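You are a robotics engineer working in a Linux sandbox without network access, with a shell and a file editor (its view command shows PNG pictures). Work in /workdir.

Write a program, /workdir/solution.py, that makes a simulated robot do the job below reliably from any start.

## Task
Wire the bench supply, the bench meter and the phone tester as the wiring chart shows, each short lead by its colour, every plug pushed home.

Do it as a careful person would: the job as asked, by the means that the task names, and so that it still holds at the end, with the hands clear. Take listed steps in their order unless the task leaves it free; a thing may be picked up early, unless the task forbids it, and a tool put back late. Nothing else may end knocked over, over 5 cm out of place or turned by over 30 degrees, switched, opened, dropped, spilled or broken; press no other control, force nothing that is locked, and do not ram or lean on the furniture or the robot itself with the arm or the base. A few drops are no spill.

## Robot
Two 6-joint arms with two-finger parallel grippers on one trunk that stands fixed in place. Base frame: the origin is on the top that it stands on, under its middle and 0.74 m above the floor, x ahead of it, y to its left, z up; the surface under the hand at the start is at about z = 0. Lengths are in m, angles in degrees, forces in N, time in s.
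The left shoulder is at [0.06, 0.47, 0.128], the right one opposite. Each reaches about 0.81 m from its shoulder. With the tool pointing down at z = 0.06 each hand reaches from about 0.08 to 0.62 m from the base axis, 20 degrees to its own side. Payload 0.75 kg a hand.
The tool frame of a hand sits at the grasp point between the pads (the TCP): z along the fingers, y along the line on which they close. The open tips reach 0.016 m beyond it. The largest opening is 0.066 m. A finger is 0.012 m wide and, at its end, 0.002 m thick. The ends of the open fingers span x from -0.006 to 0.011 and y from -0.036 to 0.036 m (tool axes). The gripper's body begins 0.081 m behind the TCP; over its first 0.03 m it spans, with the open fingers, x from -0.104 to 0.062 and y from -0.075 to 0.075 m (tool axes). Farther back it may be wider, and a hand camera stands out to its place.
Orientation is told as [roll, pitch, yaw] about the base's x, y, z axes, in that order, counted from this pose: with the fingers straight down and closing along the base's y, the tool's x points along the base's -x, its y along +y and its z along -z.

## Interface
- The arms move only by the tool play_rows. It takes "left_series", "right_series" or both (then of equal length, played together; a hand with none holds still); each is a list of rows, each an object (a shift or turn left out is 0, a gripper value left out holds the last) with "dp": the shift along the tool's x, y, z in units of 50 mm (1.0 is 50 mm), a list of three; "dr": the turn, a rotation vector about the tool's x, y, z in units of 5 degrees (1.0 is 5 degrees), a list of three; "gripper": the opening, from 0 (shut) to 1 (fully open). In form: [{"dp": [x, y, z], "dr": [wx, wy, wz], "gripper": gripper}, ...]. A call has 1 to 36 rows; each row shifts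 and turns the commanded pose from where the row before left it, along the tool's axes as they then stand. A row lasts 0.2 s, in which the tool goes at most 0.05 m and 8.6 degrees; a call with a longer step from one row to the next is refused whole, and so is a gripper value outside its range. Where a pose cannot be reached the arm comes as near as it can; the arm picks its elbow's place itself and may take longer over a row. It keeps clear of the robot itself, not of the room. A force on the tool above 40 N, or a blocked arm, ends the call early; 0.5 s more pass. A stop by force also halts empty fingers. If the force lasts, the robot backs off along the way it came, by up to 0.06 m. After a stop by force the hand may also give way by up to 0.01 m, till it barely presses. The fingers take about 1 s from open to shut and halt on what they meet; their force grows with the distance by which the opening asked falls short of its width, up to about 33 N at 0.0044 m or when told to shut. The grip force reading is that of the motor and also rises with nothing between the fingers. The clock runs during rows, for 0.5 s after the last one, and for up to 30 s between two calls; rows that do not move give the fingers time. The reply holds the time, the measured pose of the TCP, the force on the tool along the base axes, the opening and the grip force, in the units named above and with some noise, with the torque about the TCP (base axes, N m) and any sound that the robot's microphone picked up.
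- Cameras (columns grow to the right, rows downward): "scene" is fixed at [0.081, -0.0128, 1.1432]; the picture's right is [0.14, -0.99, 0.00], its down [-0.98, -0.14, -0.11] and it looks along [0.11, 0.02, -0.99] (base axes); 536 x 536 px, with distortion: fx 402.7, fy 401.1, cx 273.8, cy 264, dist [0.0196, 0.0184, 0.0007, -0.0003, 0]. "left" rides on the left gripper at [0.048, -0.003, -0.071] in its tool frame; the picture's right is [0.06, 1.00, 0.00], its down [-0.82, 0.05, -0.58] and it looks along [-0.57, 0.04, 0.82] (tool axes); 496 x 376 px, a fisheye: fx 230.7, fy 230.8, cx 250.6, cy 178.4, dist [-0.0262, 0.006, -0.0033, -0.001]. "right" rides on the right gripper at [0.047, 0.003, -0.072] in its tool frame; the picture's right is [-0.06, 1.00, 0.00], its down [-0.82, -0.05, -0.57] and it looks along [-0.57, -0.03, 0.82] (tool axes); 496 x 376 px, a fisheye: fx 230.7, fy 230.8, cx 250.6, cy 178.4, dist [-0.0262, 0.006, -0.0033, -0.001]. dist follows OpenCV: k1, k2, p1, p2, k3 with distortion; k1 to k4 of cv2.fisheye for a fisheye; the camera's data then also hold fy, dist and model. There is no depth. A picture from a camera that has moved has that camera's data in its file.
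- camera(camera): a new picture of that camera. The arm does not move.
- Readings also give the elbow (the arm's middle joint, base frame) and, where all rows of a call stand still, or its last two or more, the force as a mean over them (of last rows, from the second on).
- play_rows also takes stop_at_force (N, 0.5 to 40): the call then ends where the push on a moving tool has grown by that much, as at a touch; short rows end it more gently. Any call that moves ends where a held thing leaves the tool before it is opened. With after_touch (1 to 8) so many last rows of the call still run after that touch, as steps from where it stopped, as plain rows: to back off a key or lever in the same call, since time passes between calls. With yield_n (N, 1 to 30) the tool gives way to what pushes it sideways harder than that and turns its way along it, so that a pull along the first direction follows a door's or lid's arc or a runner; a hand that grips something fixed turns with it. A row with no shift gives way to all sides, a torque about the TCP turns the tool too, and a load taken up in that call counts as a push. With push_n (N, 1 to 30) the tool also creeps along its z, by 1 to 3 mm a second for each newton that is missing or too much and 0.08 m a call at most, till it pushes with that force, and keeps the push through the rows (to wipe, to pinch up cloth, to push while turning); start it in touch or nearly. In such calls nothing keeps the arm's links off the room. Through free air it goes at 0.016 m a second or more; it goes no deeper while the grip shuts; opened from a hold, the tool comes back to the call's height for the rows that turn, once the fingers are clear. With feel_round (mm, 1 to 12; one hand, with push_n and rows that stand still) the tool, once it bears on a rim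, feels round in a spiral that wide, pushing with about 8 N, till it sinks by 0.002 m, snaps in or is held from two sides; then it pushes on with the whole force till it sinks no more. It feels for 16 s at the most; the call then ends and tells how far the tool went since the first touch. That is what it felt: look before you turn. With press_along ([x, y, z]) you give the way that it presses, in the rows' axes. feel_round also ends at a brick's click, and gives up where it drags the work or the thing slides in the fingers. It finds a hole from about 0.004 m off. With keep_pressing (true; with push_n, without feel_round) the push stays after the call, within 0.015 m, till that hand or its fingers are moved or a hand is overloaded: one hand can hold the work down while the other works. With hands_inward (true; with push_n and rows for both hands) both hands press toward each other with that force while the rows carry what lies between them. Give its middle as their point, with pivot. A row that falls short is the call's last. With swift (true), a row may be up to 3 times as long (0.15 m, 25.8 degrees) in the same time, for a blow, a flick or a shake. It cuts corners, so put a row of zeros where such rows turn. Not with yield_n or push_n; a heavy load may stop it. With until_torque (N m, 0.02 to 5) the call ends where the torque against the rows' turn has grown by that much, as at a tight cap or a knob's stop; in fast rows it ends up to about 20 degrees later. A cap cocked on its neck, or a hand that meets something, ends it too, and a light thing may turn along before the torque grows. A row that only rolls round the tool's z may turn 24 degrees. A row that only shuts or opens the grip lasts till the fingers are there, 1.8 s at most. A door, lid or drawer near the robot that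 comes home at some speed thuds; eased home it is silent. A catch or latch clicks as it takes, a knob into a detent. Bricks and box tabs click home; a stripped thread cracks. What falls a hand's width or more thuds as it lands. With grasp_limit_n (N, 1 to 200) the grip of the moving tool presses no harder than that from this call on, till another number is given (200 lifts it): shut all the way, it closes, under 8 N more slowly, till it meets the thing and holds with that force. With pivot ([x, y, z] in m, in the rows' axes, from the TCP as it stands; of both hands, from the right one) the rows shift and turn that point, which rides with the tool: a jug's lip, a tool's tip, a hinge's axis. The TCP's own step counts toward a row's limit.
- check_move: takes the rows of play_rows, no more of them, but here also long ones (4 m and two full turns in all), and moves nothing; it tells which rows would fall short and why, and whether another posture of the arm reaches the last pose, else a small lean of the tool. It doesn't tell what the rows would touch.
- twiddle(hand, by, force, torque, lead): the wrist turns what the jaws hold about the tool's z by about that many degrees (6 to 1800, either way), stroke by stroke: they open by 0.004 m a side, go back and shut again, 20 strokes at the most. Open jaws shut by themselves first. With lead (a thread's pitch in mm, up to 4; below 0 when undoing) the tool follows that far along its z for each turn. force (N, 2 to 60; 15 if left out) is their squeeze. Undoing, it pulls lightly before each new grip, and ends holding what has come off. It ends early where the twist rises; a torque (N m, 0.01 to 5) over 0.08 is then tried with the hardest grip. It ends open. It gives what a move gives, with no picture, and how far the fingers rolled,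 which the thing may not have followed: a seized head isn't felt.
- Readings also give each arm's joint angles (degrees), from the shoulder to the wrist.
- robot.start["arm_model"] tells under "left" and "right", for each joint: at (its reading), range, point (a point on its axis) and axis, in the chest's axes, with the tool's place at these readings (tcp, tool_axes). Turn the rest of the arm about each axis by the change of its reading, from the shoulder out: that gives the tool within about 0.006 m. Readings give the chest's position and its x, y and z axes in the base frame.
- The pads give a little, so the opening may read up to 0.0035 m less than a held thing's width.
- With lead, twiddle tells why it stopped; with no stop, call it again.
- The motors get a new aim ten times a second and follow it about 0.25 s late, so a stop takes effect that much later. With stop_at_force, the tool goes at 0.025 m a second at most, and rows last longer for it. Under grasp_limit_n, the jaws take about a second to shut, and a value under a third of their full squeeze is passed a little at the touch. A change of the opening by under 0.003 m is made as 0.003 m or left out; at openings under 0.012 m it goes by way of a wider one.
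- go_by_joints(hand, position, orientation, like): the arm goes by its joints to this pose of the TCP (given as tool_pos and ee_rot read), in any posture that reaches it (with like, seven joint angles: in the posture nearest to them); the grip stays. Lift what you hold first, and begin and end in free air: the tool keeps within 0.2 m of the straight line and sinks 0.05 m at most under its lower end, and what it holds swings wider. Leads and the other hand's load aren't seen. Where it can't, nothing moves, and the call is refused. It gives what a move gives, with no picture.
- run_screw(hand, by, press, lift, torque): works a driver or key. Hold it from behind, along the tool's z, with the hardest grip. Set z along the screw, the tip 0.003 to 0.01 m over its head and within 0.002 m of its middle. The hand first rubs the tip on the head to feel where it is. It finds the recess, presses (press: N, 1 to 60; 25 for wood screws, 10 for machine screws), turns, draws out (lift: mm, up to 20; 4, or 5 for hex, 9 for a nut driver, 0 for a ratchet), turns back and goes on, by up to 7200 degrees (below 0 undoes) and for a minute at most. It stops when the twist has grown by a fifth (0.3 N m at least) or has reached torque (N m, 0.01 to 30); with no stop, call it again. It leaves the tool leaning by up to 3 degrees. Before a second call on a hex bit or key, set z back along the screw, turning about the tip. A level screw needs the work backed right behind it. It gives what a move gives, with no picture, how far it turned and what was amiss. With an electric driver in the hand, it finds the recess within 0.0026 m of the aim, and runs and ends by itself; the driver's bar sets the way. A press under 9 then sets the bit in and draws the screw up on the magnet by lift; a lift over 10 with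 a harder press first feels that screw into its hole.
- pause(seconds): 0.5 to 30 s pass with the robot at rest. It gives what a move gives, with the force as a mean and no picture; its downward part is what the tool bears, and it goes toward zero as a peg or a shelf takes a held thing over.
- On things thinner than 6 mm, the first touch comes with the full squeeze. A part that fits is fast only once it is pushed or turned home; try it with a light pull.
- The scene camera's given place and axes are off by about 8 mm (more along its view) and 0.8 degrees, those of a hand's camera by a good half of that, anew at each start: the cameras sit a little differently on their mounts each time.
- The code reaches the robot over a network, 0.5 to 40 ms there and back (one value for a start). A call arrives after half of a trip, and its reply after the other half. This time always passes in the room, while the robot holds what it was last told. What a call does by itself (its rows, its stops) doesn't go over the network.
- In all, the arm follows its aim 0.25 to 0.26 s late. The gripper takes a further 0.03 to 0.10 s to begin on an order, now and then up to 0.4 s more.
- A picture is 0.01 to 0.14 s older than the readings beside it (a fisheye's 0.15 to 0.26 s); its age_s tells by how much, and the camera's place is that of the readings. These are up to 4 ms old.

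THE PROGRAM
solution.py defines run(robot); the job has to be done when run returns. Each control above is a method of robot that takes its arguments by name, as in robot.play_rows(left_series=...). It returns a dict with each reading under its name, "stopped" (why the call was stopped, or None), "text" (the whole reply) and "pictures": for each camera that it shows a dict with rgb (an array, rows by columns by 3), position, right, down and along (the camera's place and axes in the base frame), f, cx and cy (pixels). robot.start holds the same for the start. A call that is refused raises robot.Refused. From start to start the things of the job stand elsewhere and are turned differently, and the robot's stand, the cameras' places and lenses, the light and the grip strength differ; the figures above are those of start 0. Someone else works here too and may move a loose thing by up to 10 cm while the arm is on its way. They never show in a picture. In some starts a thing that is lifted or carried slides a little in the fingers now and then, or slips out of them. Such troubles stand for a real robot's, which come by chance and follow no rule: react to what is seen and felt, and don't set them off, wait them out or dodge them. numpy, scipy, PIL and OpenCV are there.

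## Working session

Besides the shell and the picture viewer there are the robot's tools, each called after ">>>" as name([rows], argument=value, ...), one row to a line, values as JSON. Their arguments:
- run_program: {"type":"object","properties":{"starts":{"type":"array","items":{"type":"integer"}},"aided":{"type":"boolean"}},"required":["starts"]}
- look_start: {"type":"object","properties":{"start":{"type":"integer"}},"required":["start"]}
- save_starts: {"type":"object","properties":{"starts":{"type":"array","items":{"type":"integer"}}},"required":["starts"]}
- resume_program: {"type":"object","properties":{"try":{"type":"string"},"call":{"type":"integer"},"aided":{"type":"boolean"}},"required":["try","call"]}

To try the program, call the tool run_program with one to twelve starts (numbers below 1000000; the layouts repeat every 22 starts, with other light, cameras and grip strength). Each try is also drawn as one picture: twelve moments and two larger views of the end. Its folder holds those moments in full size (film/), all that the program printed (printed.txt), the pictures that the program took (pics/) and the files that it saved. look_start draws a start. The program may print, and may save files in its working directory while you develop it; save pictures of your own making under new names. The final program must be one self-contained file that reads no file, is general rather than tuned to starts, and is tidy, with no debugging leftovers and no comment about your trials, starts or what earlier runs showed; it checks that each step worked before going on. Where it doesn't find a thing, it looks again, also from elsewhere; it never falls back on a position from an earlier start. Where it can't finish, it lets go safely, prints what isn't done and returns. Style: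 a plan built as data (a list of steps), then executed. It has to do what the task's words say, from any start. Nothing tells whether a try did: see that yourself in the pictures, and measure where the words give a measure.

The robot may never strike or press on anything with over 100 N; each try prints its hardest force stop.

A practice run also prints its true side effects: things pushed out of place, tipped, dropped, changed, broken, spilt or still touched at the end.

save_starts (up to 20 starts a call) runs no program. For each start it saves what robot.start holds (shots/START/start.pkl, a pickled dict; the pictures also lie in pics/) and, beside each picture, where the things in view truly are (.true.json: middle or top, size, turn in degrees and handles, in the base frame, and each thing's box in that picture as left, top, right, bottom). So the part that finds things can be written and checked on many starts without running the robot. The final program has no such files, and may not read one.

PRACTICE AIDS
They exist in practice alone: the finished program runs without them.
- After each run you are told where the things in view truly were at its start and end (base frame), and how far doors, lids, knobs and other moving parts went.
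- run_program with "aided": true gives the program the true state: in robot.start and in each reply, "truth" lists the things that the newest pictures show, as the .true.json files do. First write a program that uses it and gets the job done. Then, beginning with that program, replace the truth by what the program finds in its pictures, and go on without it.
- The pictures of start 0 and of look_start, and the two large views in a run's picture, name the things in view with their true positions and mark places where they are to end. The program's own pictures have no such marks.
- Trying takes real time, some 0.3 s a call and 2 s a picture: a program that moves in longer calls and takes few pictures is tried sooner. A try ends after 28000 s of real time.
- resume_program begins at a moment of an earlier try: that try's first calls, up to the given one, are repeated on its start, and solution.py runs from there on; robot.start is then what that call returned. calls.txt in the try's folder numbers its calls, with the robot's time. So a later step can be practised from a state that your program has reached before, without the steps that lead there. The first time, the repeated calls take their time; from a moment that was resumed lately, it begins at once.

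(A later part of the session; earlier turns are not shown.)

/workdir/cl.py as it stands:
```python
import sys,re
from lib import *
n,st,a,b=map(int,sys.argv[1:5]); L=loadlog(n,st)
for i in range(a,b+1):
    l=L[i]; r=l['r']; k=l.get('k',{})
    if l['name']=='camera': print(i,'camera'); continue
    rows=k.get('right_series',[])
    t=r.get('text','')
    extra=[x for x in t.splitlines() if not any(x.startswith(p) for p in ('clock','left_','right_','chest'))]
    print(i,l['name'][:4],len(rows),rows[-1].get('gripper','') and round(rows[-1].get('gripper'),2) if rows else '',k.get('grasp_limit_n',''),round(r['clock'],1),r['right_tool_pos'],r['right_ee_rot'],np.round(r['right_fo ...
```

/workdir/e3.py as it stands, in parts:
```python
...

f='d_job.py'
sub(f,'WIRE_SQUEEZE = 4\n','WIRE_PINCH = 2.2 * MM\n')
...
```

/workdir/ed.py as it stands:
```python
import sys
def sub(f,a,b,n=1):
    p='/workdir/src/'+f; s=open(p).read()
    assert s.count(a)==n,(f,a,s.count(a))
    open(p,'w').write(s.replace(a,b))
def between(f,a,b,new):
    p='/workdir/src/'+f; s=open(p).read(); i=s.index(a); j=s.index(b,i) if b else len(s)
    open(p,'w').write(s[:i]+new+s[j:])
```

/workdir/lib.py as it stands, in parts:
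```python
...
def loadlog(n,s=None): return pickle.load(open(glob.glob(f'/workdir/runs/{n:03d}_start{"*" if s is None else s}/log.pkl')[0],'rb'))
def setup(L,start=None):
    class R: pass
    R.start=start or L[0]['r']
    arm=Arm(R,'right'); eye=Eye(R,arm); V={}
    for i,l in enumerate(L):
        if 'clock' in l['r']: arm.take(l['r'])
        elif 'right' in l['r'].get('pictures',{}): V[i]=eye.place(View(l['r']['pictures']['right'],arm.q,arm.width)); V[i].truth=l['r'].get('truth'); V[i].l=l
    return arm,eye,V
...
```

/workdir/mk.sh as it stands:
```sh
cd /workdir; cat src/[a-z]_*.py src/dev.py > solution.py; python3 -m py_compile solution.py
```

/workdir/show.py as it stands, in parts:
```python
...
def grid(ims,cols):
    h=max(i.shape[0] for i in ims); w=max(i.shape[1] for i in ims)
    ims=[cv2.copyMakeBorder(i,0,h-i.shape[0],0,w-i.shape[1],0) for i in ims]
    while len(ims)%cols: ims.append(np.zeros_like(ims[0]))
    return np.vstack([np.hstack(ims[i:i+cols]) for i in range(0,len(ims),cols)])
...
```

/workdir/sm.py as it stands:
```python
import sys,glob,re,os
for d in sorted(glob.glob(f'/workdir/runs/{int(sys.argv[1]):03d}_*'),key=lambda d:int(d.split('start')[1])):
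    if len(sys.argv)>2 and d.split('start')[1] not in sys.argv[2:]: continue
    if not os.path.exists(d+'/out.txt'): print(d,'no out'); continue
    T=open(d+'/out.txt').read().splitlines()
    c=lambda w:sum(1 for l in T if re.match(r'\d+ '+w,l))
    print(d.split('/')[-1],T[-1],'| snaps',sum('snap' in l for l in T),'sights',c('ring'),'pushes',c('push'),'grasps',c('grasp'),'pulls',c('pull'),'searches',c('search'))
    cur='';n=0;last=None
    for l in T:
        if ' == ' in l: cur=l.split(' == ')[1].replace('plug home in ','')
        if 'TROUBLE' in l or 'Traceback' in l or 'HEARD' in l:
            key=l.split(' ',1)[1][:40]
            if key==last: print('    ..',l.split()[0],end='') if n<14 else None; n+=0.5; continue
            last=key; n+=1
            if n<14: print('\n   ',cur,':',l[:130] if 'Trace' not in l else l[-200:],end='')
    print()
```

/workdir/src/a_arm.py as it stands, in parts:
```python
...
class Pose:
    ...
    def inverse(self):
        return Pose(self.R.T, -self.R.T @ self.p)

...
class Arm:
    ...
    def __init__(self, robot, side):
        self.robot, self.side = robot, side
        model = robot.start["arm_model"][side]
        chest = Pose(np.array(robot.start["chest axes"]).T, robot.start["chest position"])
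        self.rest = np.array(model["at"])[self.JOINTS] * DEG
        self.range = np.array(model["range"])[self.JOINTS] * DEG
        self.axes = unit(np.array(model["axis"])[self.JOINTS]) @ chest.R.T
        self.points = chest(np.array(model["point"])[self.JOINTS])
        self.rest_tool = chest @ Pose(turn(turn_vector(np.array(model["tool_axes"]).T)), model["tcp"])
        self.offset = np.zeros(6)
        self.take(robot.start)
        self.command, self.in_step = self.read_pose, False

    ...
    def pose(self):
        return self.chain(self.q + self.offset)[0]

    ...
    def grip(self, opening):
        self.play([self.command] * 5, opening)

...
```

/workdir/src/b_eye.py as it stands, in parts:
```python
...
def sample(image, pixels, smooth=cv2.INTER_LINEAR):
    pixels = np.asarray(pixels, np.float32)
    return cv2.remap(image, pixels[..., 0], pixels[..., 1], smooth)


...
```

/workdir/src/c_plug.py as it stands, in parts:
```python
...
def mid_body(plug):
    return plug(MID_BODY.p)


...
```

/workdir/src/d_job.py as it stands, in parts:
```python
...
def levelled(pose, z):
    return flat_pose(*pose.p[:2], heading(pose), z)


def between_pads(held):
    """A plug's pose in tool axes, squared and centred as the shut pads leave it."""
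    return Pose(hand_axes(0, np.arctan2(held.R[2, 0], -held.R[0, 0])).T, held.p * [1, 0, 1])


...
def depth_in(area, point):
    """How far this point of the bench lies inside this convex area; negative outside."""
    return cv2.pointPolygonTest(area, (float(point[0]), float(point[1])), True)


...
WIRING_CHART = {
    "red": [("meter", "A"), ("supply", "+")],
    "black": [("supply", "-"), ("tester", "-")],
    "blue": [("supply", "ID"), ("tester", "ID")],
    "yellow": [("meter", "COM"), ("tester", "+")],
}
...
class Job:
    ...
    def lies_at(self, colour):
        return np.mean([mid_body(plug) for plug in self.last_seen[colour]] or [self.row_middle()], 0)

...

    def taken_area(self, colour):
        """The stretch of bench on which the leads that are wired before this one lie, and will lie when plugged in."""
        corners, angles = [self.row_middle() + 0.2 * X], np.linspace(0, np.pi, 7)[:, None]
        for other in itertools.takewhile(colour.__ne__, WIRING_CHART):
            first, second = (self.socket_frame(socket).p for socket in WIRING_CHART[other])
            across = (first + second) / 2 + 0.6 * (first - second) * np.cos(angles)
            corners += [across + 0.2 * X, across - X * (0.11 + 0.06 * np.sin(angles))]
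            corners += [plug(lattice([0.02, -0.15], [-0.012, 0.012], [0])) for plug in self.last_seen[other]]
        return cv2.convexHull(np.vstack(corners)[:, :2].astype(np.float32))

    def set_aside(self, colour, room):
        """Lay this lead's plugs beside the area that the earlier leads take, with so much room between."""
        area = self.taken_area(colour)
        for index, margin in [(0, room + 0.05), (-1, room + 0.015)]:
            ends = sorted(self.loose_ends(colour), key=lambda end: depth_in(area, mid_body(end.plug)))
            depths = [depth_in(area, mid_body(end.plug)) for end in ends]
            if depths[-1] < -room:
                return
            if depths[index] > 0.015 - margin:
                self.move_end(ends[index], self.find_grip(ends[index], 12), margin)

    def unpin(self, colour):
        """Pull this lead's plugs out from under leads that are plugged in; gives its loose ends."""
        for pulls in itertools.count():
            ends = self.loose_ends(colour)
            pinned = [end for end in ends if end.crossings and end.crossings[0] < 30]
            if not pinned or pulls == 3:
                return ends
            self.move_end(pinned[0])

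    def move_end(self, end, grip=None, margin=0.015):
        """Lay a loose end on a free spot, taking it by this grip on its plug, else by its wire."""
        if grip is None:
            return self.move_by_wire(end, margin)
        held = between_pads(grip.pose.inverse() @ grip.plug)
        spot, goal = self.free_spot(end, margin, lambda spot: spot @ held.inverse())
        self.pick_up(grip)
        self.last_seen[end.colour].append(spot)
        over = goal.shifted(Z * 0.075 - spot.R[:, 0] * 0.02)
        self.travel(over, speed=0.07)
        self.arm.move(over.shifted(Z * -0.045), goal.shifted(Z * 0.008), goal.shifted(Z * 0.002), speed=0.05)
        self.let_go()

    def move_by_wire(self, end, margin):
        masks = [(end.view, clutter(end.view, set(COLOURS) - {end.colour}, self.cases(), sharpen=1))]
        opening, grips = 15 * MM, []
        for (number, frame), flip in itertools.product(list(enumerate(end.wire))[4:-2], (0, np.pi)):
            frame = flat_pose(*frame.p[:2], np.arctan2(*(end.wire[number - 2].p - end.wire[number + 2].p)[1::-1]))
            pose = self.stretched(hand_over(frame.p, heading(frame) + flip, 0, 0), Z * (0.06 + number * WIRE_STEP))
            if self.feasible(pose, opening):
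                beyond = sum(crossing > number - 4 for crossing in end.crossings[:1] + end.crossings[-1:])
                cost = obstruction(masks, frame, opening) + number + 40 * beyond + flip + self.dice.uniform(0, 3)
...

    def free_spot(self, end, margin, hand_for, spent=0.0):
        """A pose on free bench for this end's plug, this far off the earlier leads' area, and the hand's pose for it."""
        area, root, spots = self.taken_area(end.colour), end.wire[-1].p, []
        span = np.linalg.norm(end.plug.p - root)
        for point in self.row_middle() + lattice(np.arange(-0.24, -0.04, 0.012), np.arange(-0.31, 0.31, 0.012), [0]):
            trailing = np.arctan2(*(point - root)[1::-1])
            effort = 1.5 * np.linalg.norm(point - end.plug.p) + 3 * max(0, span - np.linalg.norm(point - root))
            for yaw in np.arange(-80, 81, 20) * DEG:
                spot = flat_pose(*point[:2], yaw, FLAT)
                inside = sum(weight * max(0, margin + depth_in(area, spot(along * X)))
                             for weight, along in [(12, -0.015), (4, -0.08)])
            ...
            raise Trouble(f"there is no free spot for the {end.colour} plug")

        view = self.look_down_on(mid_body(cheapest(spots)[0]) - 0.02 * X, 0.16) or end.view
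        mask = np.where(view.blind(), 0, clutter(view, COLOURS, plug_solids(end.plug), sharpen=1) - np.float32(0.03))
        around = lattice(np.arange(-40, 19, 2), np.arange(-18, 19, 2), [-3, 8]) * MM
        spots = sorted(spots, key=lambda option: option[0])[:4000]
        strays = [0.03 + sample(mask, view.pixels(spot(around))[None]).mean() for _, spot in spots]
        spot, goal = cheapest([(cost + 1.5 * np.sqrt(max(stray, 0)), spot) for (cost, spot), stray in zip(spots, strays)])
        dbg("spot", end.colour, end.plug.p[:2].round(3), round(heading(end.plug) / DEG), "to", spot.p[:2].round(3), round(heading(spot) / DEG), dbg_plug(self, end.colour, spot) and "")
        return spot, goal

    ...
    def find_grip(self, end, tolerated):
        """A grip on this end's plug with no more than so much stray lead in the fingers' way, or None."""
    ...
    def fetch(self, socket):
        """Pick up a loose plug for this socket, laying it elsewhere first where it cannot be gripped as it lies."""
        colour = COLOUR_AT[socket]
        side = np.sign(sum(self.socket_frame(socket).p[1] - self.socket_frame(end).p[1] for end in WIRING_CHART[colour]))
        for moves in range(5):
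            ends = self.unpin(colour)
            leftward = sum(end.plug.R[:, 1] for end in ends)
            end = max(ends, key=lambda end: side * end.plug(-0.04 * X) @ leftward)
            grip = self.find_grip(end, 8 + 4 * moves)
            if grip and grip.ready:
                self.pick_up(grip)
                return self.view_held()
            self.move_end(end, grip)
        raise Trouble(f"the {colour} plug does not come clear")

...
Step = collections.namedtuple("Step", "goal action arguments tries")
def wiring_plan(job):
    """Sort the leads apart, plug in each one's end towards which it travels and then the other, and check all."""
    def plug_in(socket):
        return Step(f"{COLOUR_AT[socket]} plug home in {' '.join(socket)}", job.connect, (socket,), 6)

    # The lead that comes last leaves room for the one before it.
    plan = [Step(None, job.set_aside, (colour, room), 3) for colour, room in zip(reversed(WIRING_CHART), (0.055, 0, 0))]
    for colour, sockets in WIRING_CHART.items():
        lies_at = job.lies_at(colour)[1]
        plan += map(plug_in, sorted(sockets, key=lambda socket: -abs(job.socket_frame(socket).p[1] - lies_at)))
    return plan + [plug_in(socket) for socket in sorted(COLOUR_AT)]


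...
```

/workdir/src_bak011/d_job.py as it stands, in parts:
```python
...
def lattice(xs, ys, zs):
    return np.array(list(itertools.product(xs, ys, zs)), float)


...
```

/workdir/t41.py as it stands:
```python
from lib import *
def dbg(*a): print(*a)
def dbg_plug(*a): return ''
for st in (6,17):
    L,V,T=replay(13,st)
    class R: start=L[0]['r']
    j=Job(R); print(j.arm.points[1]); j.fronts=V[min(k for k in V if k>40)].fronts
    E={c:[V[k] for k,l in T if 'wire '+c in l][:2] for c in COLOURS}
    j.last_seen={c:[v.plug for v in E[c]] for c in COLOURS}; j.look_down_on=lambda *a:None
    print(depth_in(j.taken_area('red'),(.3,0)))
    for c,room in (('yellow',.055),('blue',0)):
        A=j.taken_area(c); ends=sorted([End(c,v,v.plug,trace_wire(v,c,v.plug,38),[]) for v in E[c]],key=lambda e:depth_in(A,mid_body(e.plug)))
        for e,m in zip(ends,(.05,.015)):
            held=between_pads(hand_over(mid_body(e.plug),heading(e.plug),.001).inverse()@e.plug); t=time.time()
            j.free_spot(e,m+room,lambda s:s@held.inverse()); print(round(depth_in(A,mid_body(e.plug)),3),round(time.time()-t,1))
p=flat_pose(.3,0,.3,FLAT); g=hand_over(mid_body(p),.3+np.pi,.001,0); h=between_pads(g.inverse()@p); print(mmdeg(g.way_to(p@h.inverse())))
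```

```bash
cd /workdir && python3 - <<'E'
from ed import *
sub('d_job.py',"held = between_pads(grip.pose.inverse() @ grip.plug)","held = grip.pose.inverse() @ levelled(grip.plug, mid_body(grip.plug)[2])")
sub('d_job.py',', dbg_plug(self, end.colour, spot) and "")',')')
E
sh mk.sh; echo "def dbg(*a): print(*a)
def dbg_plug(*a): return ''" >> lib.py; sed -i '$d' t41.py; python3 t41.py; cat > sc.py <<'E'
# python3 sc.py RUN starts(comma) step-indices(comma)  scene pictures at step beginnings
from lib import *
n=int(sys.argv[1]); ims=[]; z=float(sys.argv[4]) if len(sys.argv)>4 else 1.2
want=sys.argv[3].split(',')
for st in map(int,sys.argv[2].split(',')):
    L=loadlog(n,st); S=[(i,l) for i,l in enumerate(L) if 'step' in l]; U=[s for k,s in enumerate(S) if k==0 or s[1]['step']!=S[k-1][1]['step']]
    for w in want:
        if int(w)>=len(U): ims.append(np.zeros_like(ims[-1])); continue
        i,l=U[int(w)]; p=l['r']['pictures']['scene']; R=np.stack([p[k] for k in('right','down','along')],1)
        G=np.stack(np.broadcast_arrays(np.arange(.47,.03,-.0028/z)[:,None],np.arange(.17,-.55,-.0028/z)[None],0.),-1); c=(G-p['position'])@R
        im=sample(p['rgb'][...,::-1].copy(),c[...,:2]/c[...,2:]*p['f']+[p['cx'],p['cy']],cv2.INTER_CUBIC)
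        cv2.putText(im,f"{st} {i} {l['step'].replace('plug home in ','')[:20]}",(2,11),0,.4,(0,255,0),1); ims.append(im)
cv2.imwrite('v/o.png',grid(ims,len(want)*(2 if len(want)<3 else 1)))
E
```

```text
[ 0.0598 -0.4698  0.1281]
-0.3293191690674343
spot yellow [0.225 0.063] 7 to [0.197 0.108] 40
-0.067 0.8
spot yellow [ 0.237 -0.05 ] 6 to [0.185 0.108] 40
0.032 0.7
spot blue [ 0.302 -0.119] -22 to [0.293 0.072] 20
0.104 0.7
spot blue [ 0.26  -0.229] -23 to [0.233 0.012] 40
0.123 0.7
[ 0.0601 -0.47    0.128 ]
-0.33562139130590757
spot yellow [0.258 0.039] 2 to [0.225 0.113] 40
-0.04 0.8
spot yellow [ 0.261 -0.073] 2 to [0.189 0.089] 60
0.059 0.7
spot blue [ 0.253 -0.23 ] -17 to [ 0.153 -0.319] -40
0.064 0.8
spot blue [ 0.295 -0.122] -18 to [0.273 0.029] 40
0.085 0.7
```

```bash
cd /workdir && python3 - <<'E'
from ed import *
f='d_job.py'
sub(f,'''    def taken_area(self, colour):
        """The stretch of bench on which the leads that are wired before this one lie, and will lie when plugged in."""
''','''    def taken_area(self, colour, free_side=0):
        """The stretch of bench on which the leads that are wired before this one lie, and will lie when plugged in."""
''')
sub(f,'''        return cv2.convexHull(np.vstack(corners)[:, :2].astype(np.float32))

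    def set_aside(self, colour, room):
        """Lay this lead's plugs beside the area that the earlier leads take, with so much room between."""
        area = self.taken_area(colour)
''','''        corners = np.vstack(corners)
        return cv2.convexHull(np.vstack([corners, corners - free_side * Y])[:, :2].astype(np.float32))

    def set_aside(self, colour, side, room):
        """Lay this lead's plugs to this side of the area that the earlier leads take, with so much room between."""
        area = self.taken_area(colour, side)
''')
sub(f,'''key=lambda end: depth_in(area, mid_body(end.plug)))
            depths''','''key=lambda end: -side * mid_body(end.plug)[1])
            depths''')
sub(f,"if depths[-1] < -room:","if max(depths) < -room:")
sub(f,"self.move_end(ends[index], self.find_grip(ends[index], 12), margin)","self.move_end(ends[index], self.find_grip(ends[index], 12), area, margin)")
sub(f,"self.move_end(pinned[0])","self.move_end(pinned[0], None, self.taken_area(colour))")
sub(f,"self.move_end(end, grip)\n","self.move_end(end, grip, self.taken_area(colour))\n")
sub(f,'''end, grip=None, margin=0.015):
        """Lay a loose end on a free spot, taking''','''end, grip, area, margin=0.015):
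        """Lay a loose end on a free spot off this area, taking''')
sub(f,"self.move_by_wire(end, margin)","self.move_by_wire(end, area, margin)")
sub(f,"def move_by_wire(self, end, margin)","def move_by_wire(self, end, area, margin)")
sub(f,"self.free_spot(end, margin,","self.free_spot(end, area, margin,",2)
sub(f,"def free_spot(self, end, margin,","def free_spot(self, end, area, margin,")
sub(f,"this far off the earlier leads' area,","this far off this area if can be,")
sub(f,"area, root, spots = self.taken_area(end.colour), end.wire[-1].p, []","root, spots = end.wire[-1].p, []")
sub(f,"lattice([0.02, -0.15], [-0.012, 0.012], [0])","lattice([0.02, -0.22], [-0.012, 0.012], [0])")
sub(f,'''    # The lead that comes last leaves room for the one before it.
    plan = [Step(None, job.set_aside, (colour, room), 3) for colour, room in zip(reversed(WIRING_CHART), (0.055, 0, 0))]
''','''    waiting = list(WIRING_CHART)[1:]
    right = min(waiting, key=lambda colour: job.lies_at(colour)[1])
    left, far_left = (colour for colour in waiting if colour != right)
    plan = [Step(None, job.set_aside, place, 3) for place in [(far_left, 1, 0.055), (left, 1, 0), (right, -1, 0)]]
''')
E
sed -i 's/j.taken_area(c);/j.taken_area(c,1);/; s/j.free_spot(e,m/j.free_spot(e,A,m/' t41.py; python3 t41.py; sh mk.sh
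```

```text
[ 0.0598 -0.4698  0.1281]
-0.3293191690674343
spot yellow [0.225 0.063] 7 to [0.221 0.12 ] 40
-0.061 0.9
spot yellow [ 0.237 -0.05 ] 6 to [0.185 0.108] 40
0.051 0.7
spot blue [ 0.302 -0.119] -22 to [0.293 0.072] 20
0.112 0.7
spot blue [ 0.26  -0.229] -23 to [0.233 0.012] 40
0.154 0.7
[ 0.0601 -0.47    0.128 ]
-0.33562139130590757
spot yellow [0.258 0.039] 2 to [0.225 0.113] 40
-0.039 0.9
spot yellow [ 0.261 -0.073] 2 to [0.201 0.089] 40
0.07 0.6
spot blue [ 0.295 -0.122] -18 to [0.321 0.077] 20
0.103 0.7
spot blue [ 0.253 -0.23 ] -17 to [ 0.213 -0.019] 40
0.141 0.7
```

>>> run_program(starts=[6,12,17,5,8,14])

```text
start 6: the program ran to its end; ended at 1378 s after 881 calls; force stops 0; side effects: none; picture: runs/014_start6/film.png
truly, at the start (base frame, m): short yellow lead middle [0.128, -0.011, 0.003]; yellow test plug middle [0.229, 0.054, 0.006], turned -85.0 degrees; yellow test plug middle [0.239, -0.058, 0.006], turned -85.0 degrees; short blue lead middle [0.185, -0.133, 0.003]; blue test plug middle [0.304, -0.123, 0.006], turned -113.0 degrees; blue test plug middle [0.26, -0.232, 0.006], turned -113.0 degrees; short red lead middle [0.174, -0.252, 0.003]; red test plug middle [0.25, -0.16, 0.006], turned -69.0 degrees; red test plug middle [0.299, -0.276, 0.006], turned -77.0 degrees; short black lead middle [0.241, -0.455, 0.003]; black test plug middle [0.318, -0.363, 0.006], turned -67.0 degrees; black test plug middle [0.361, -0.466, 0.006], turned -67.0 degrees; teal sleeve middle [0.326, 0.485, 0.027], turned -78.0 degrees; steel cradle middle [0.326, 0.37, 0.012], turned -90.0 degrees; power bank leaflet middle [0.575, 0.37, 0.133], turned -90.0 degrees; black cell shell middle [0.221, 0.48, 0.018], turned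 -82.0 degrees
truly, at the end (base frame, m): short yellow lead middle [0.306, -0.172, 0.021]; yellow test plug middle [0.395, -0.049, 0.032], turned -89.0 degrees; yellow test plug middle [0.395, -0.293, 0.032], turned -90.0 degrees; short blue lead middle [0.295, -0.272, 0.017]; blue test plug middle [0.395, -0.202, 0.032], turned -90.0 degrees; blue test plug middle [0.395, -0.363, 0.032], turned -90.0 degrees; short red lead middle [0.291, -0.073, 0.015]; red test plug middle [0.395, -0.009, 0.032], turned -90.0 degrees; red test plug middle [0.395, -0.132, 0.032], turned -90.0 degrees; short black lead middle [0.293, -0.245, 0.016]; black test plug middle [0.395, -0.167, 0.032], turned -90.0 degrees; black test plug middle [0.395, -0.328, 0.032], turned -90.0 degrees; teal sleeve middle [0.326, 0.485, 0.027], turned -78.0 degrees; steel cradle middle [0.326, 0.37, 0.012], turned -90.0 degrees; power bank leaflet middle [0.575, 0.37, 0.133], turned -90.0 degrees; black cell shell middle [0.221, 0.48, 0.018], turned -82.0 degrees
All four leads are wired as the chart shows, with every plug home.

start 12: the program ran to its end; ended at 1191 s after 779 calls; force stops 0; side effects: none; picture: runs/014_start12/film.png
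truly, at the start (base frame, m): short yellow lead middle [0.216, 0.027, 0.003]; yellow test plug middle [0.282, 0.128, 0.006], turned -61.0 degrees; yellow test plug middle [0.337, 0.03, 0.006], turned -61.0 degrees; short blue lead middle [0.223, -0.101, 0.003]; blue test plug middle [0.322, -0.033, 0.006], turned -83.0 degrees; blue test plug middle [0.335, -0.145, 0.006], turned -83.0 degrees; short red lead middle [0.203, -0.199, 0.003]; red test plug middle [0.264, -0.095, 0.006], turned -58.0 degrees; red test plug middle [0.323, -0.19, 0.006], turned -58.0 degrees; short black lead middle [0.341, -0.462, 0.003]; black test plug middle [0.445, -0.4, 0.006], turned -86.0 degrees; black test plug middle [0.452, -0.512, 0.006], turned -86.0 degrees; teal sleeve middle [0.326, 0.485, 0.027], turned -78.0 degrees; power bank leaflet middle [0.575, 0.37, 0.133], turned -90.0 degrees; phone tester middle [0.449, -0.31, 0.047], turned -92.0 degrees; steel cradle middle [0.326, 0.37, 0.012], turned -90.0 degrees
truly, at the end (base frame, m): short yellow lead middle [0.301, -0.165, 0.024]; yellow test plug middle [0.395, -0.055, 0.032], turned -91.0 degrees; yellow test plug middle [0.395, -0.275, 0.032], turned -91.0 degrees; short blue lead middle [0.29, -0.273, 0.016]; blue test plug middle [0.393, -0.204, 0.032], turned -92.0 degrees; blue test plug middle [0.395, -0.345, 0.032], turned -90.0 degrees; short red lead middle [0.29, -0.073, 0.016]; red test plug middle [0.395, -0.015, 0.032], turned -90.0 degrees; red test plug middle [0.395, -0.134, 0.032], turned -91.0 degrees; short black lead middle [0.298, -0.26, 0.021]; black test plug middle [0.394, -0.169, 0.032], turned 89.0 degrees; black test plug middle [0.395, -0.31, 0.032], turned -90.0 degrees; teal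 sleeve middle [0.326, 0.485, 0.027], turned -78.0 degrees; power bank leaflet middle [0.575, 0.37, 0.133], turned -90.0 degrees; phone tester middle [0.462, -0.31, 0.047], turned -90.0 degrees; steel cradle middle [0.326, 0.37, 0.012], turned -90.0 degrees
All four leads are wired as the chart shows, with every plug home.

start 17: the program ran to its end; ended at 1321 s after 847 calls; force stops 0; side effects: none; picture: runs/014_start17/film.png
truly, at the start (base frame, m): short yellow lead middle [0.147, -0.021, 0.003]; yellow test plug middle [0.253, 0.037, 0.006], turned -89.0 degrees; yellow test plug middle [0.255, -0.075, 0.006], turned -89.0 degrees; short blue lead middle [0.167, -0.14, 0.003]; blue test plug middle [0.29, -0.121, 0.006], turned -108.0 degrees; blue test plug middle [0.247, -0.229, 0.006], turned -107.0 degrees; short red lead middle [0.213, -0.233, 0.003]; red test plug middle [0.312, -0.167, 0.006], turned -86.0 degrees; red test plug middle [0.326, -0.278, 0.006], turned -85.0 degrees; short black lead middle [0.272, -0.503, 0.003]; black test plug middle [0.347, -0.408, 0.006], turned -66.0 degrees; black test plug middle [0.392, -0.511, 0.006], turned -66.0 degrees; teal sleeve middle [0.326, 0.485, 0.027], turned -78.0 degrees; phone tester middle [0.445, -0.309, 0.047], turned -94.0 degrees; power bank leaflet middle [0.575, 0.37, 0.133], turned -90.0 degrees; steel cradle middle [0.326, 0.37, 0.012], turned -90.0 degrees
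truly, at the end (base frame, m): short yellow lead middle [0.309, -0.154, 0.021]; yellow test plug middle [0.395, -0.027, 0.032], turned -89.0 degrees; yellow test plug middle [0.395, -0.28, 0.032], turned -90.0 degrees; short blue lead middle [0.363, -0.262, 0.026]; blue test plug middle [0.395, -0.205, 0.032], turned 90.0 degrees; blue test plug middle [0.395, -0.35, 0.032], turned 90.0 degrees; short red lead middle [0.293, -0.06, 0.015]; red test plug middle [0.395, 0.014, 0.032], turned -90.0 degrees; red test plug middle [0.395, -0.135, 0.032], turned -90.0 degrees; short black lead middle [0.292, -0.243, 0.014]; black test plug middle [0.395, -0.17, 0.032], turned -90.0 degrees; black test plug middle [0.395, -0.315, 0.032], turned -90.0 degrees; teal sleeve middle [0.326, 0.485, 0.027], turned -78.0 degrees; power bank leaflet middle [0.575, 0.37, 0.133], turned -90.0 degrees; phone tester middle [0.462, -0.315, 0.047], turned -90.0 degrees; steel cradle middle [0.326, 0.37, 0.012], turned -90.0 degrees
All four leads are wired as the chart shows, with every plug home.

start 5: the program ran to its end; ended at 1852 s after 1189 calls; force stops 0; side effects: none; picture: runs/014_start5/film.png
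truly, at the start (base frame, m): short yellow lead middle [0.206, 0.006, 0.003]; yellow test plug middle [0.32, 0.046, 0.006], turned -98.0 degrees; yellow test plug middle [0.303, -0.065, 0.006], turned -98.0 degrees; short blue lead middle [0.237, -0.171, 0.003]; blue test plug middle [0.342, -0.112, 0.006], turned -88.0 degrees; blue test plug middle [0.346, -0.224, 0.006], turned -89.0 degrees; short red lead middle [0.225, -0.23, 0.003]; red test plug middle [0.338, -0.185, 0.006], turned -96.0 degrees; red test plug middle [0.325, -0.297, 0.006], turned -96.0 degrees; short black lead middle [0.11, -0.26, 0.003]; black test plug middle [0.23, -0.253, 0.006], turned -114.0 degrees; black test plug middle [0.184, -0.356, 0.006], turned -115.0 degrees; teal sleeve middle [0.326, 0.485, 0.027], turned -78.0 degrees; power bank leaflet middle [0.575, 0.37, 0.133], turned -90.0 degrees; phone tester middle [0.461, -0.305, 0.047], turned -90.0 degrees; steel cradle middle [0.326, 0.37, 0.012], turned -90.0 degrees
truly, at the end (base frame, m): short yellow lead middle [0.299, -0.168, 0.02]; yellow test plug middle [0.394, -0.061, 0.032], turned -88.0 degrees; yellow test plug middle [0.395, -0.272, 0.032], turned -90.0 degrees; short blue lead middle [0.291, -0.272, 0.017]; blue test plug middle [0.395, -0.205, 0.032], turned -90.0 degrees; blue test plug middle [0.395, -0.342, 0.032], turned -90.0 degrees; short red lead middle [0.289, -0.08, 0.014]; red test plug middle [0.392, -0.021, 0.032], turned -88.0 degrees; red test plug middle [0.395, -0.135, 0.032], turned -90.0 degrees; short black lead middle [0.291, -0.24, 0.015]; black test plug middle [0.395, -0.17, 0.032], turned -90.0 degrees; black test plug middle [0.395, -0.307, 0.032], turned -90.0 degrees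; teal sleeve middle [0.326, 0.485, 0.027], turned -78.0 degrees; power bank leaflet middle [0.575, 0.37, 0.133], turned -90.0 degrees; phone tester middle [0.462, -0.307, 0.047], turned -90.0 degrees; steel cradle middle [0.326, 0.37, 0.012], turned -90.0 degrees
All four leads are wired as the chart shows, with every plug home.

start 8: the program ran to its end; ended at 1745 s after 1156 calls; force stops 1, the hardest at 40 N; side effects: none; picture: runs/014_start8/film.png
truly, at the start (base frame, m): short yellow lead middle [0.16, -0.071, 0.003]; yellow test plug middle [0.23, 0.024, 0.006], turned -67.0 degrees; yellow test plug middle [0.283, -0.075, 0.006], turned -67.0 degrees; short blue lead middle [0.176, -0.06, 0.004]; blue test plug middle [0.305, -0.008, 0.006], turned -89.0 degrees; blue test plug middle [0.255, -0.145, 0.006], turned -102.0 degrees; short red lead middle [0.202, -0.204, 0.003]; red test plug middle [0.317, -0.17, 0.006], turned -101.0 degrees; red test plug middle [0.295, -0.28, 0.006], turned -101.0 degrees; short black lead middle [0.245, -0.461, 0.003]; black test plug middle [0.342, -0.39, 0.006], turned -81.0 degrees; black test plug middle [0.359, -0.5, 0.006], turned -81.0 degrees; teal sleeve middle [0.326, 0.485, 0.027], turned -78.0 degrees; phone tester middle [0.461, -0.305, 0.047], turned -90.0 degrees; power bank leaflet middle [0.575, 0.37, 0.133], turned -90.0 degrees; steel cradle middle [0.326, 0.37, 0.012], turned -90.0 degrees
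truly, at the end (base frame, m): short yellow lead middle [0.299, -0.159, 0.021]; yellow test plug middle [0.395, -0.052, 0.032], turned -90.0 degrees; yellow test plug middle [0.395, -0.264, 0.032], turned -92.0 degrees; short blue lead middle [0.291, -0.26, 0.018]; blue test plug middle [0.393, -0.201, 0.032], turned 159.0 degrees; blue test plug middle [0.393, -0.335, 0.032], turned -85.0 degrees; short red lead middle [0.29, -0.07, 0.015]; red test plug middle [0.395, -0.012, 0.032], turned -90.0 degrees; red test plug middle [0.395, -0.131, 0.032], turned -91.0 degrees; short black lead middle [0.29, -0.238, 0.015]; black test plug middle [0.394, -0.166, 0.032], turned -91.0 degrees; black test plug middle [0.394, -0.3, 0.032], turned -92.0 degrees; teal sleeve middle [0.326, 0.485, 0.027], turned -78.0 degrees; phone tester middle [0.46, -0.302, 0.047], turned -92.0 degrees; power bank leaflet middle [0.575, 0.37, 0.133], turned -90.0 degrees; steel cradle middle [0.326, 0.37, 0.012], turned -90.0 degrees
All four leads are wired as the chart shows, with every plug home.

start 14: the program ran to its end; ended at 1016 s after 678 calls; force stops 0; side effects: none; picture: runs/014_start14/film.png
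truly, at the start (base frame, m): short yellow lead middle [0.128, -0.064, 0.003]; yellow test plug middle [0.224, 0.009, 0.006], turned -82.0 degrees; yellow test plug middle [0.241, -0.101, 0.006], turned -79.0 degrees; short blue lead middle [0.227, -0.105, 0.003]; blue test plug middle [0.303, -0.016, 0.006], turned -69.0 degrees; blue test plug middle [0.351, -0.116, 0.006], turned -72.0 degrees; short red lead middle [0.244, -0.126, 0.003]; red test plug middle [0.353, -0.068, 0.006], turned -89.0 degrees; red test plug middle [0.349, -0.181, 0.006], turned -89.0 degrees; short black lead middle [0.253, -0.423, 0.003]; black test plug middle [0.372, -0.407, 0.006], turned -110.0 degrees; black test plug middle [0.334, -0.512, 0.006], turned -110.0 degrees; teal sleeve middle [0.326, 0.485, 0.027], turned -78.0 degrees; black cell shell middle [0.221, 0.48, 0.018], turned -82.0 degrees; steel cradle middle [0.326, 0.37, 0.012], turned -90.0 degrees; orange button middle [0.211, 0.37, 0.006], turned -90.0 degrees
truly, at the end (base frame, m): short yellow lead middle [0.301, -0.161, 0.021]; yellow test plug middle [0.395, -0.05, 0.032], turned -89.0 degrees; yellow test plug middle [0.395, -0.27, 0.032], turned -90.0 degrees; short blue lead middle [0.292, -0.268, 0.015]; blue test plug middle [0.395, -0.205, 0.032], turned -90.0 degrees; blue test plug middle [0.395, -0.34, 0.032], turned -90.0 degrees; short red lead middle [0.291, -0.074, 0.015]; red test plug middle [0.395, -0.01, 0.032], turned -90.0 degrees; red test plug middle [0.395, -0.135, 0.032], turned -90.0 degrees; short black lead middle [0.291, -0.237, 0.015]; black test plug middle [0.395, -0.17, 0.032], turned -90.0 degrees; black test plug middle [0.395, -0.305, 0.032], turned -90.0 degrees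; teal sleeve middle [0.326, 0.485, 0.027], turned -78.0 degrees; black cell shell middle [0.221, 0.48, 0.018], turned -82.0 degrees; steel cradle middle [0.326, 0.37, 0.012], turned -90.0 degrees; orange button middle [0.211, 0.37, 0.006], turned -90.0 degrees
All four leads are wired as the chart shows, with every plug home.
```

```bash
cd /workdir && cp -r src src_bak014; python3 sm.py 14; python3 sc.py 14 6,12,17,5,8,14 5,7,9,10,12 1.15
```

```text
014_start5 1189 END real s 2002 cpu 92 | snaps 8 sights 12 pushes 128 grasps 21 pulls 4 searches 21

    blue tester ID : 529 TROUBLE stopped in row 3 (right hand): the held thing left the tool; the commanded pose is now the measured one
    blue tester ID : 558 TROUBLE stopped in row 4 (right hand): the held thing left the tool; the commanded pose is now the measured one
    blue tester ID : 620 TROUBLE the fingers shut to 9.3 mm, which is not the plug alone
    blue tester ID : 665 TROUBLE the blue plug has slid in the fingers    .. 802
014_start6 881 END real s 1535 cpu 84 | snaps 8 sights 10 pushes 121 grasps 15 pulls 1 searches 16

014_start8 1156 END real s 1917 cpu 77 | snaps 8 sights 8 pushes 335 grasps 19 pulls 3 searches 18

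    blue supply ID : 753 TROUBLE the blue plug has slid in the fingers
    yellow meter COM : 1092 TROUBLE stopped in row 8 (right hand): the force on the tool passed its limit at 40 N (the readings are from after the stop);
014_start12 779 END real s 1290 cpu 70 | snaps 8 sights 8 pushes 90 grasps 13 pulls 1 searches 15

014_start14 678 END real s 1123 cpu 65 | snaps 8 sights 8 pushes 73 grasps 12 pulls 0 searches 13

014_start17 847 END real s 1420 cpu 74 | snaps 8 sights 8 pushes 111 grasps 16 pulls 2 searches 16

    blue tester ID : 553 TROUBLE stopped in row 2 (right hand): the held thing left the tool; the commanded pose is now the measured one
```

View /workdir/v/o.png

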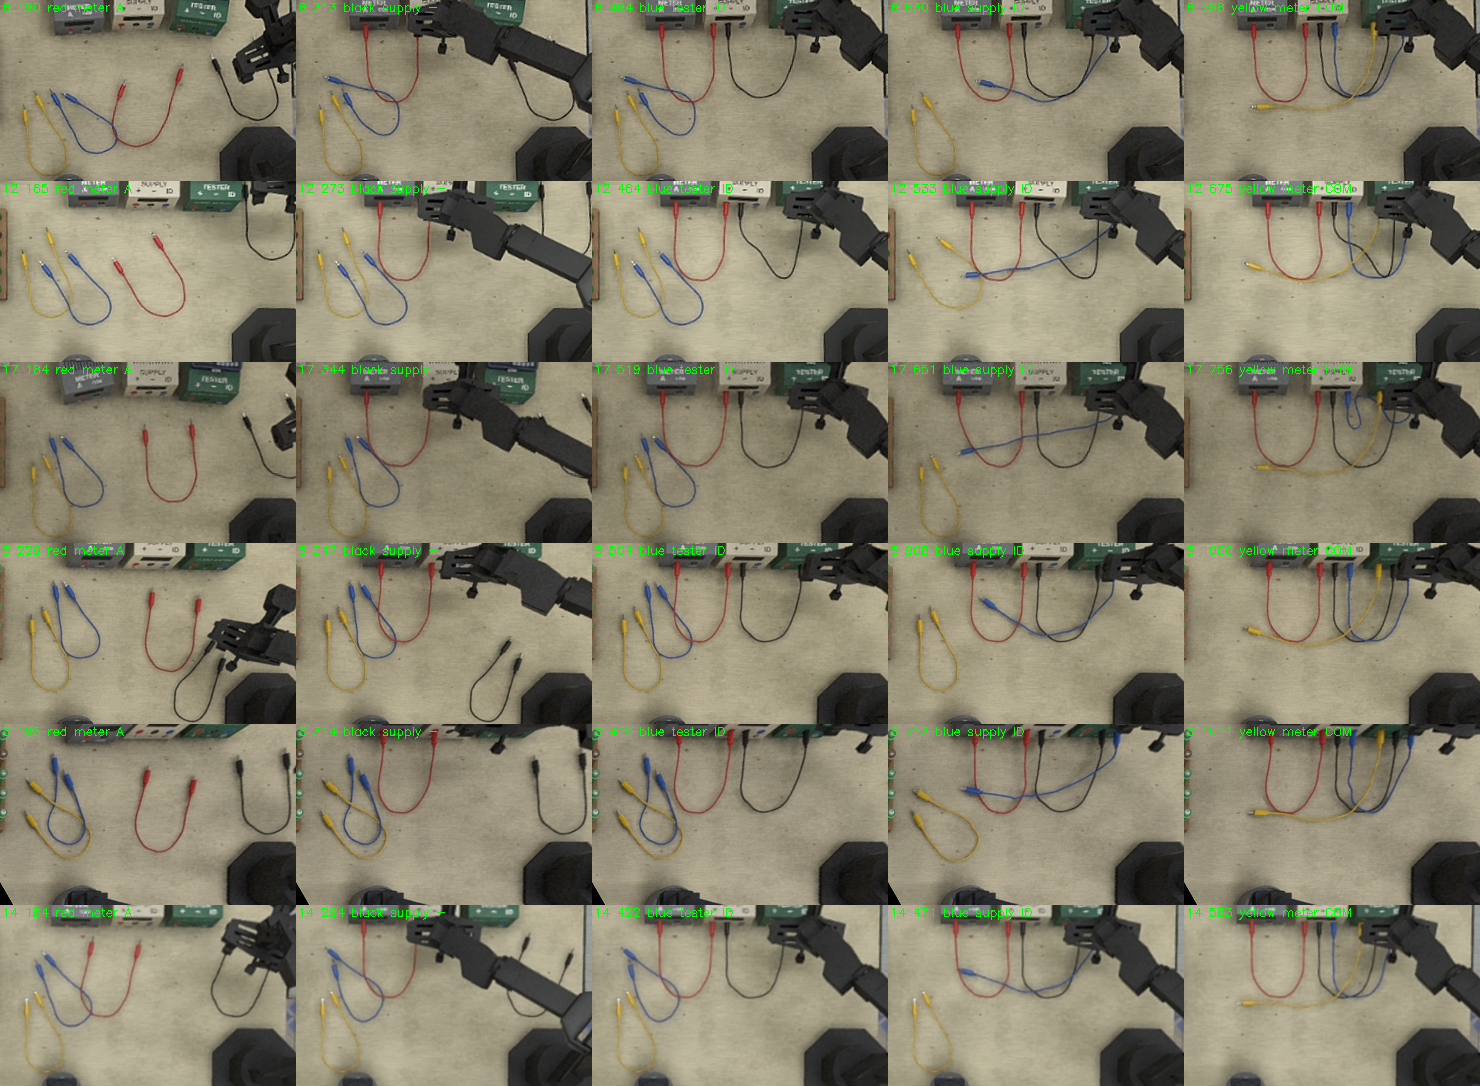

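```bash
cd /workdir && grep -h -A3 " pull " runs/014_*/out.txt | grep -v '^--' | paste - - - - | cut -c1-150; python3 cl.py 14 5 527 529; python3 cl.py 14 17 551 553; grep -v " try \| settled\| touch\| ring \| search\| wire\| front" runs/014_start8/out.txt | awk '$1>=415 && $1<=725' | awk '/push/{n++; if(n%7) next} {print}' | cut -c1-100
```

```text
288 pull black 31 108 True	291 spot black [0.45 -0.412] 2 to [0.307 -0.275] 80	298 grasp [0.6 0.4 0. -0.2 -0.2 -0.2]	299 width 0.0046
537 pull blue 20 72 False	540 spot blue [0.294 0.032] 43 to [0.342 0.071] 20	552 grasp [-0.3 -1.9 0.7 1.6 0.1 -0.2]	553 TROUBLE stopped in row 2 (righ
576 pull blue 19 68 False	579 spot blue [0.295 0.032] 43 to [0.342 0.071] 20	585 grasp [0.2 0.4 0.3 -0.1 0.1 -0.1]	586 width 0.003
425 pull black 9 20 True	428 spot black [0.183 -0.369] -75 to [0.22 -0.378] -80	437 grasp [-0.8 0.1 0.2 -0.1 0.2 -0.4]	438 width 0.003
516 pull blue 56 52 False	519 spot blue [0.351 0.026] 34 to [0.352 0.03] 20	528 grasp [0.2 -0.8 -0.2 0.6 0.4 -0.4]	529 TROUBLE stopped in row 3 (right
546 pull blue 54 52 False	549 spot blue [0.352 0.027] 35 to [0.352 0.102] 40	557 grasp [-0.1 0.2 -0.1 0.5 -0.3 -0.]	558 TROUBLE stopped in row 4 (righ
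575 pull blue 53 44 False	578 spot blue [0.353 0.028] 39 to [0.352 0.03] 20	584 grasp [-0.4 0.5 -0.2 0.6 -0.1 -0.1]	585 width 0.003
642 pull blue 101 144 False	645 spot blue [0.26 -0.08] -103 to [0.324 -0.463] -80	657 grasp [-0.5 -1.2 0.3 0.6 -0.5 -0.2]	658 width 0.0031
167 pull blue 5 20 False	170 spot blue [0.244 -0.147] -27 to [0.308 0.016] 0	177 grasp [0.5 -0.1 0.3 0. 0.1 -0.]	178 width 0.0032
427 pull blue 22 88 False	430 spot blue [0.346 0.054] 9 to [0.349 0.053] 0	437 grasp [-0.3 -0.9 0.5 -0.2 0.9 0.3]	438 width 0.0032
459 pull blue 7 16 False	462 spot blue [0.295 -0.011] -43 to [0.325 0.017] -20	472 grasp [0.8 1.5 2.3 0.5 0.1 0.1]	473 width 0.0044
527 play 3   862.1 [0.2902, -0.0286, 0.0135] [-1.9, -0.9, 41.9] [ 0. -3.  7.] 0.0159 1.9  
528 play 3   863.2 [0.29, -0.0283, 0.0135] [-1.7, -1.1, 41.8] [ 3.  2. 11.] 0.0162 2.4  
529 play 5 0.03  865.0 [0.2911, -0.0285, 0.0135] [-1.5, -1.3, 42.4] [-4. -9. -1.] 0.0021 32.6  
551 play 3   883.9 [0.222, -0.0446, 0.0156] [-0.1, -2.3, 42.7] [ 0. -1.  8.] 0.0152 1.5  
552 play 3   885.0 [0.222, -0.0447, 0.0157] [0.2, -2.5, 42.4] [ 1.  1. 11.] 0.0152 2.3  
553 play 5 0.03  886.6 [0.2217, -0.043, 0.0156] [0.4, -2.8, 42.4] [-3. -6.  0.] 0.003 5.3  
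415 == blue plug home in tester ID
418 in socket ('tester', 'ID') 0.0 [0. 0. 0. 0. 0. 0.]
427 pull blue 22 88 False
430 spot blue [0.346 0.054] 9 to [0.349 0.053] 0
437 grasp [-0.3 -0.9 0.5 -0.2 0.9 0.3]
438 width 0.0032
459 examine blue 2 0.84 [295.4 -12.3 5.1 4. -0.6 -43.4]
459 grips 0 10.1
459 grips 1 10.1
459 grips 2 10.1
459 grips 3 20.8
459 pull blue 7 16 False
462 spot blue [0.295 -0.011] -43 to [0.325 0.017] -20
472 grasp [0.8 1.5 2.3 0.5 0.1 0.1]
473 width 0.0044
494 examine blue 2 1.0 [331.6 35.2 6.4 3.3 1. 1.9]
494 grips 0 0.0
499 grasp [0. -0.6 -0.2 -0. 1.2 0.1]
502 held 0.94 [-0.5 -0.1 -0.5 0.4 1.8 -0.5]
505 held 0.92 [-0.2 0. -0.2 0.2 0.8 -0.3]
527 push 12.0 0.0 [-8.4 -0. -0.1 -0. 0.7 -1.4] [-29. -8. 6.]
534 push 13.3 2.5 [-6.4 -0.1 -0.2 -0.3 0.7 -1.2] [-25. -5. 7.]
541 push 13.5 0.0 [-3.9 -0.2 -0.1 -0.3 0.8 -0.9] [-31. -6. 8.]
548 push 11.6 0.0 [-2. -0.3 0.1 -0.2 0.8 -1.4] [-31. -8. 11.]
555 push 11.3 0.0 [-1.7 -0.2 -0.1 -0.3 0.8 -1.4] [-31. -8. 12.]
562 push 9.9 0.0 [-1.5 -0.4 -0.3 -0.4 0.9 -1.2] [-28. -6. 13.]
569 push 10.4 0.0 [-1.4 -0.4 -0.3 -0.4 0.9 -1.3] [-31. -7. 12.]
576 push 10.5 0.0 [-1.2 -0.3 -0.3 -0.3 0.9 -1.4] [-31. -7. 13.]
583 push 10.5 0.0 [-1.1 0. -0.3 -0.3 0.9 -1.4] [-31. -7. 13.]
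590 push 11.1 0.0 [-1. 0. -0.3 -0.4 1. -1.4] [-30. -6. 10.]
599 in socket ('tester', 'ID') 1.0 [-5.3 -0.1 0.1 -2.5 -0.3 -1.9]
612 grasp [-0.1 0.7 0.1 -0.7 1.2 -0.4]
620 push 11.0 0.0 [-4.6 0.3 -0.8 -0.4 0.9 -2.6] [-28. -8. 4.]
627 push 11.5 0.0 [-4.1 0.4 -1.4 -0.4 1.1 -2.7] [-32. -8. 9.]
634 push 11.3 0.0 [-4. 0.5 -1.4 -0.5 1.3 -2.7] [-30. -8. 8.]
647 in socket ('tester', 'ID') 1.0 [-5.2 -0.4 0.1 -5.7 -0.3 -2.]
657 grasp [-0. 0.9 0.1 -1.5 0.9 -0.6]
659 push 5.0 0.0 [-5.1 0.1 -0.4 -0.4 0.3 -2.5] [-21. -7. 6.]
666 push 8.1 0.0 [-4.9 0.2 -0.8 -0.5 1. -2.9] [-31. -9. 11.]
673 push 9.0 0.0 [-4.7 0.2 -1. -0.6 1.2 -2.8] [-31. -8. 8.]
680 push 10.3 0.0 [-4.5 0.2 -1.2 -0.6 1.2 -2.8] [-29. -6. 10.]
687 push 10.6 0.0 [-4.1 0.1 -1.4 -0.6 1.3 -2.8] [-30. -6. 10.]
694 push 9.9 0.0 [-3.9 0. -1.6 -0.5 1.2 -2.9] [-30. -8. 12.]
701 push 11.7 0.0 [-3.7 0. -1.7 -0.6 1.3 -2.6] [-32. -9. 7.]
708 push 11.6 0.0 [-3.6 -0. -1.6 -0.6 1.2 -2.9] [-29. -7. 13.]
715 push 13.7 2.5 [0.6 -0. -1.1 -0.5 0.5 -2.1] [-22. -4. -0.] snap
722 in socket ('tester', 'ID') 1.0 [-0.9 -0.2 0.1 -3. -0.4 -2.5]
723 == blue plug home in supply ID
```

```bash
cd /workdir; for d in runs/01[1234]_*; do echo -n "${d:5} "; grep -h " push " $d/out.txt | tr -d '[]' | awk '{n=sqrt($11^2+$12^2+$13^2); s+=n-$3; k++; if($14=="snap") printf "%.0f/%.0f ",$3,p; p=n} END{printf " mean bias %.1f n %d\n",s/k,k}'; done; awk '$1>=1080 && $1<=1112' runs/014_start8/out.txt | cut -c1-90
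```

```text
011_start0 14/19 24/37 16/25 16/25 13/18 17/27 16/21 14/19  mean bias 7.8 n 91
011_start2 14/24 16/23 15/20 11/16 17/27 12/21 13/18 24/35  mean bias 9.7 n 108
012_start1 14/13 16/21 21/25 14/20 18/26 13/17 16/22 13/16  mean bias 6.3 n 90
012_start12 12/17 16/21 15/20 19/21 13/20 15/18 15/22  mean bias 6.2 n 83
012_start16 25/35 18/21 18/21 14/17 15/16 16/22  mean bias 5.2 n 72
012_start17 21/35 19/28 12/22 16/33  mean bias 11.1 n 93
012_start6 21/28 17/24 14/18 17/28 22/35 20/25 20/25  mean bias 7.6 n 124
012_start7 14/25 22/32 17/21 19/26 15/18 15/26 14/23 15/23  mean bias 6.8 n 101
013_start1 14/19 16/16 14/19 14/19 13/20 13/19 14/21 14/26  mean bias 7.0 n 105
013_start12 18/20 22/20  mean bias 4.0 n 28
013_start16 16/24 14/14 16/23 20/25 20/27 18/22 16/21 17/15  mean bias 5.9 n 85
013_start17 10/10 18/25 13/22 15/27 14/22  mean bias 7.4 n 86
013_start3 18/20 16/21 16/22 18/27 14/17 23/28 16/22 16/21  mean bias 5.4 n 96
013_start6 20/35 24/33 24/34 25/35 18/23  mean bias 6.2 n 142
014_start12 13/15 16/26 13/20 14/26 17/28 15/32 15/25 18/28  mean bias 9.9 n 90
014_start14 14/25 13/14 14/25 10/16 9/20 13/25 14/22 16/27  mean bias 8.9 n 73
014_start17 17/24 15/22 18/18 17/21 12/21 13/20 14/23 15/20  mean bias 6.0 n 111
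014_start5 15/12 19/21 17/21 20/23 22/27 26/30 26/28 18/21  mean bias 4.4 n 128
014_start6 22/24 16/23 15/22 17/17 17/19 17/25 17/18 17/23  mean bias 5.5 n 121
014_start8 17/24 16/30 12/22 7/20 14/30 15/31 11/32 16/25  mean bias 19.9 n 335
1080 push 5.0 0.0 [-5.6 0.9 -2.5 -0.7 0.9 -4.4] [-10. -2. 15.]
1081 push 6.4 0.0 [-5.5 0.8 -2.5 -0.7 0.9 -4.2] [-13. -6. 11.]
1082 push 8.4 0.0 [-5.5 0.8 -2.4 -0.7 0.9 -4.2] [-20. -17. 7.]
1083 push 10.4 0.0 [-5.6 0.8 -2.4 -0.7 0.9 -4.3] [-24. -20. 7.]
1084 push 10.8 0.0 [-5.4 0.7 -2.4 -0.7 0.9 -4.4] [-19. -12. 10.]
1085 push 12.6 0.0 [-5.5 0.7 -2.4 -0.7 0.9 -4.4] [-27. -22. 7.]
1086 push 11.1 0.0 [-5.5 0.7 -2.4 -0.7 0.9 -4.4] [-22. -15. 10.]
1087 push 13.1 2.5 [-5. 0.5 -2.2 -0.8 0.9 -4.1] [-22. -13. 9.]
1088 push 14.6 3.0 [-4.3 0.3 -2.1 -0.8 0.8 -4.2] [-26. -18. 7.]
1089 push 14.7 0.0 [-4.3 0.3 -2.1 -0.8 0.8 -4.3] [-26. -16. 8.]
1090 push 15.3 2.0 [-4. 0.3 -2.1 -0.8 0.8 -4.3] [-27. -18. 8.]
1091 push 14.7 2.5 [-3.5 0.4 -2.1 -0.8 0.8 -4.2] [-24. -12. 10.]
1092 TROUBLE stopped in row 8 (right hand): the force on the tool passed its limit at 40 N
1096 == yellow plug home in meter COM
1100 front meter [452. -29.1] -0.2
1100 in socket ('meter', 'COM') 1.0 [-7.1 -0.2 0. 4.8 -0.1 -0.2]
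1106 grasp [-0.3 0.5 0.6 0.4 -0.1 0.]
1108 push 5.0 0.0 [-7.1 0.1 0.2 -0.1 0.2 0.1] [-11. -12. -2.]
1109 push 7.0 0.0 [-6.9 0.1 0.2 -0. 0.3 0.] [-9. -2. 2.]
1110 push 8.8 0.0 [-6.3 -0.1 0.1 -0. 0.3 -0.] [-14. -8. -0.]
1111 push 10.2 0.0 [-5.9 -0.1 0.3 0. 0.4 -0.2] [-18. -12. -1.]
1112 push 11.8 0.0 [-5.8 -0.1 0.2 -0. 0.4 -0.2] [-21. -15. -1.]
```

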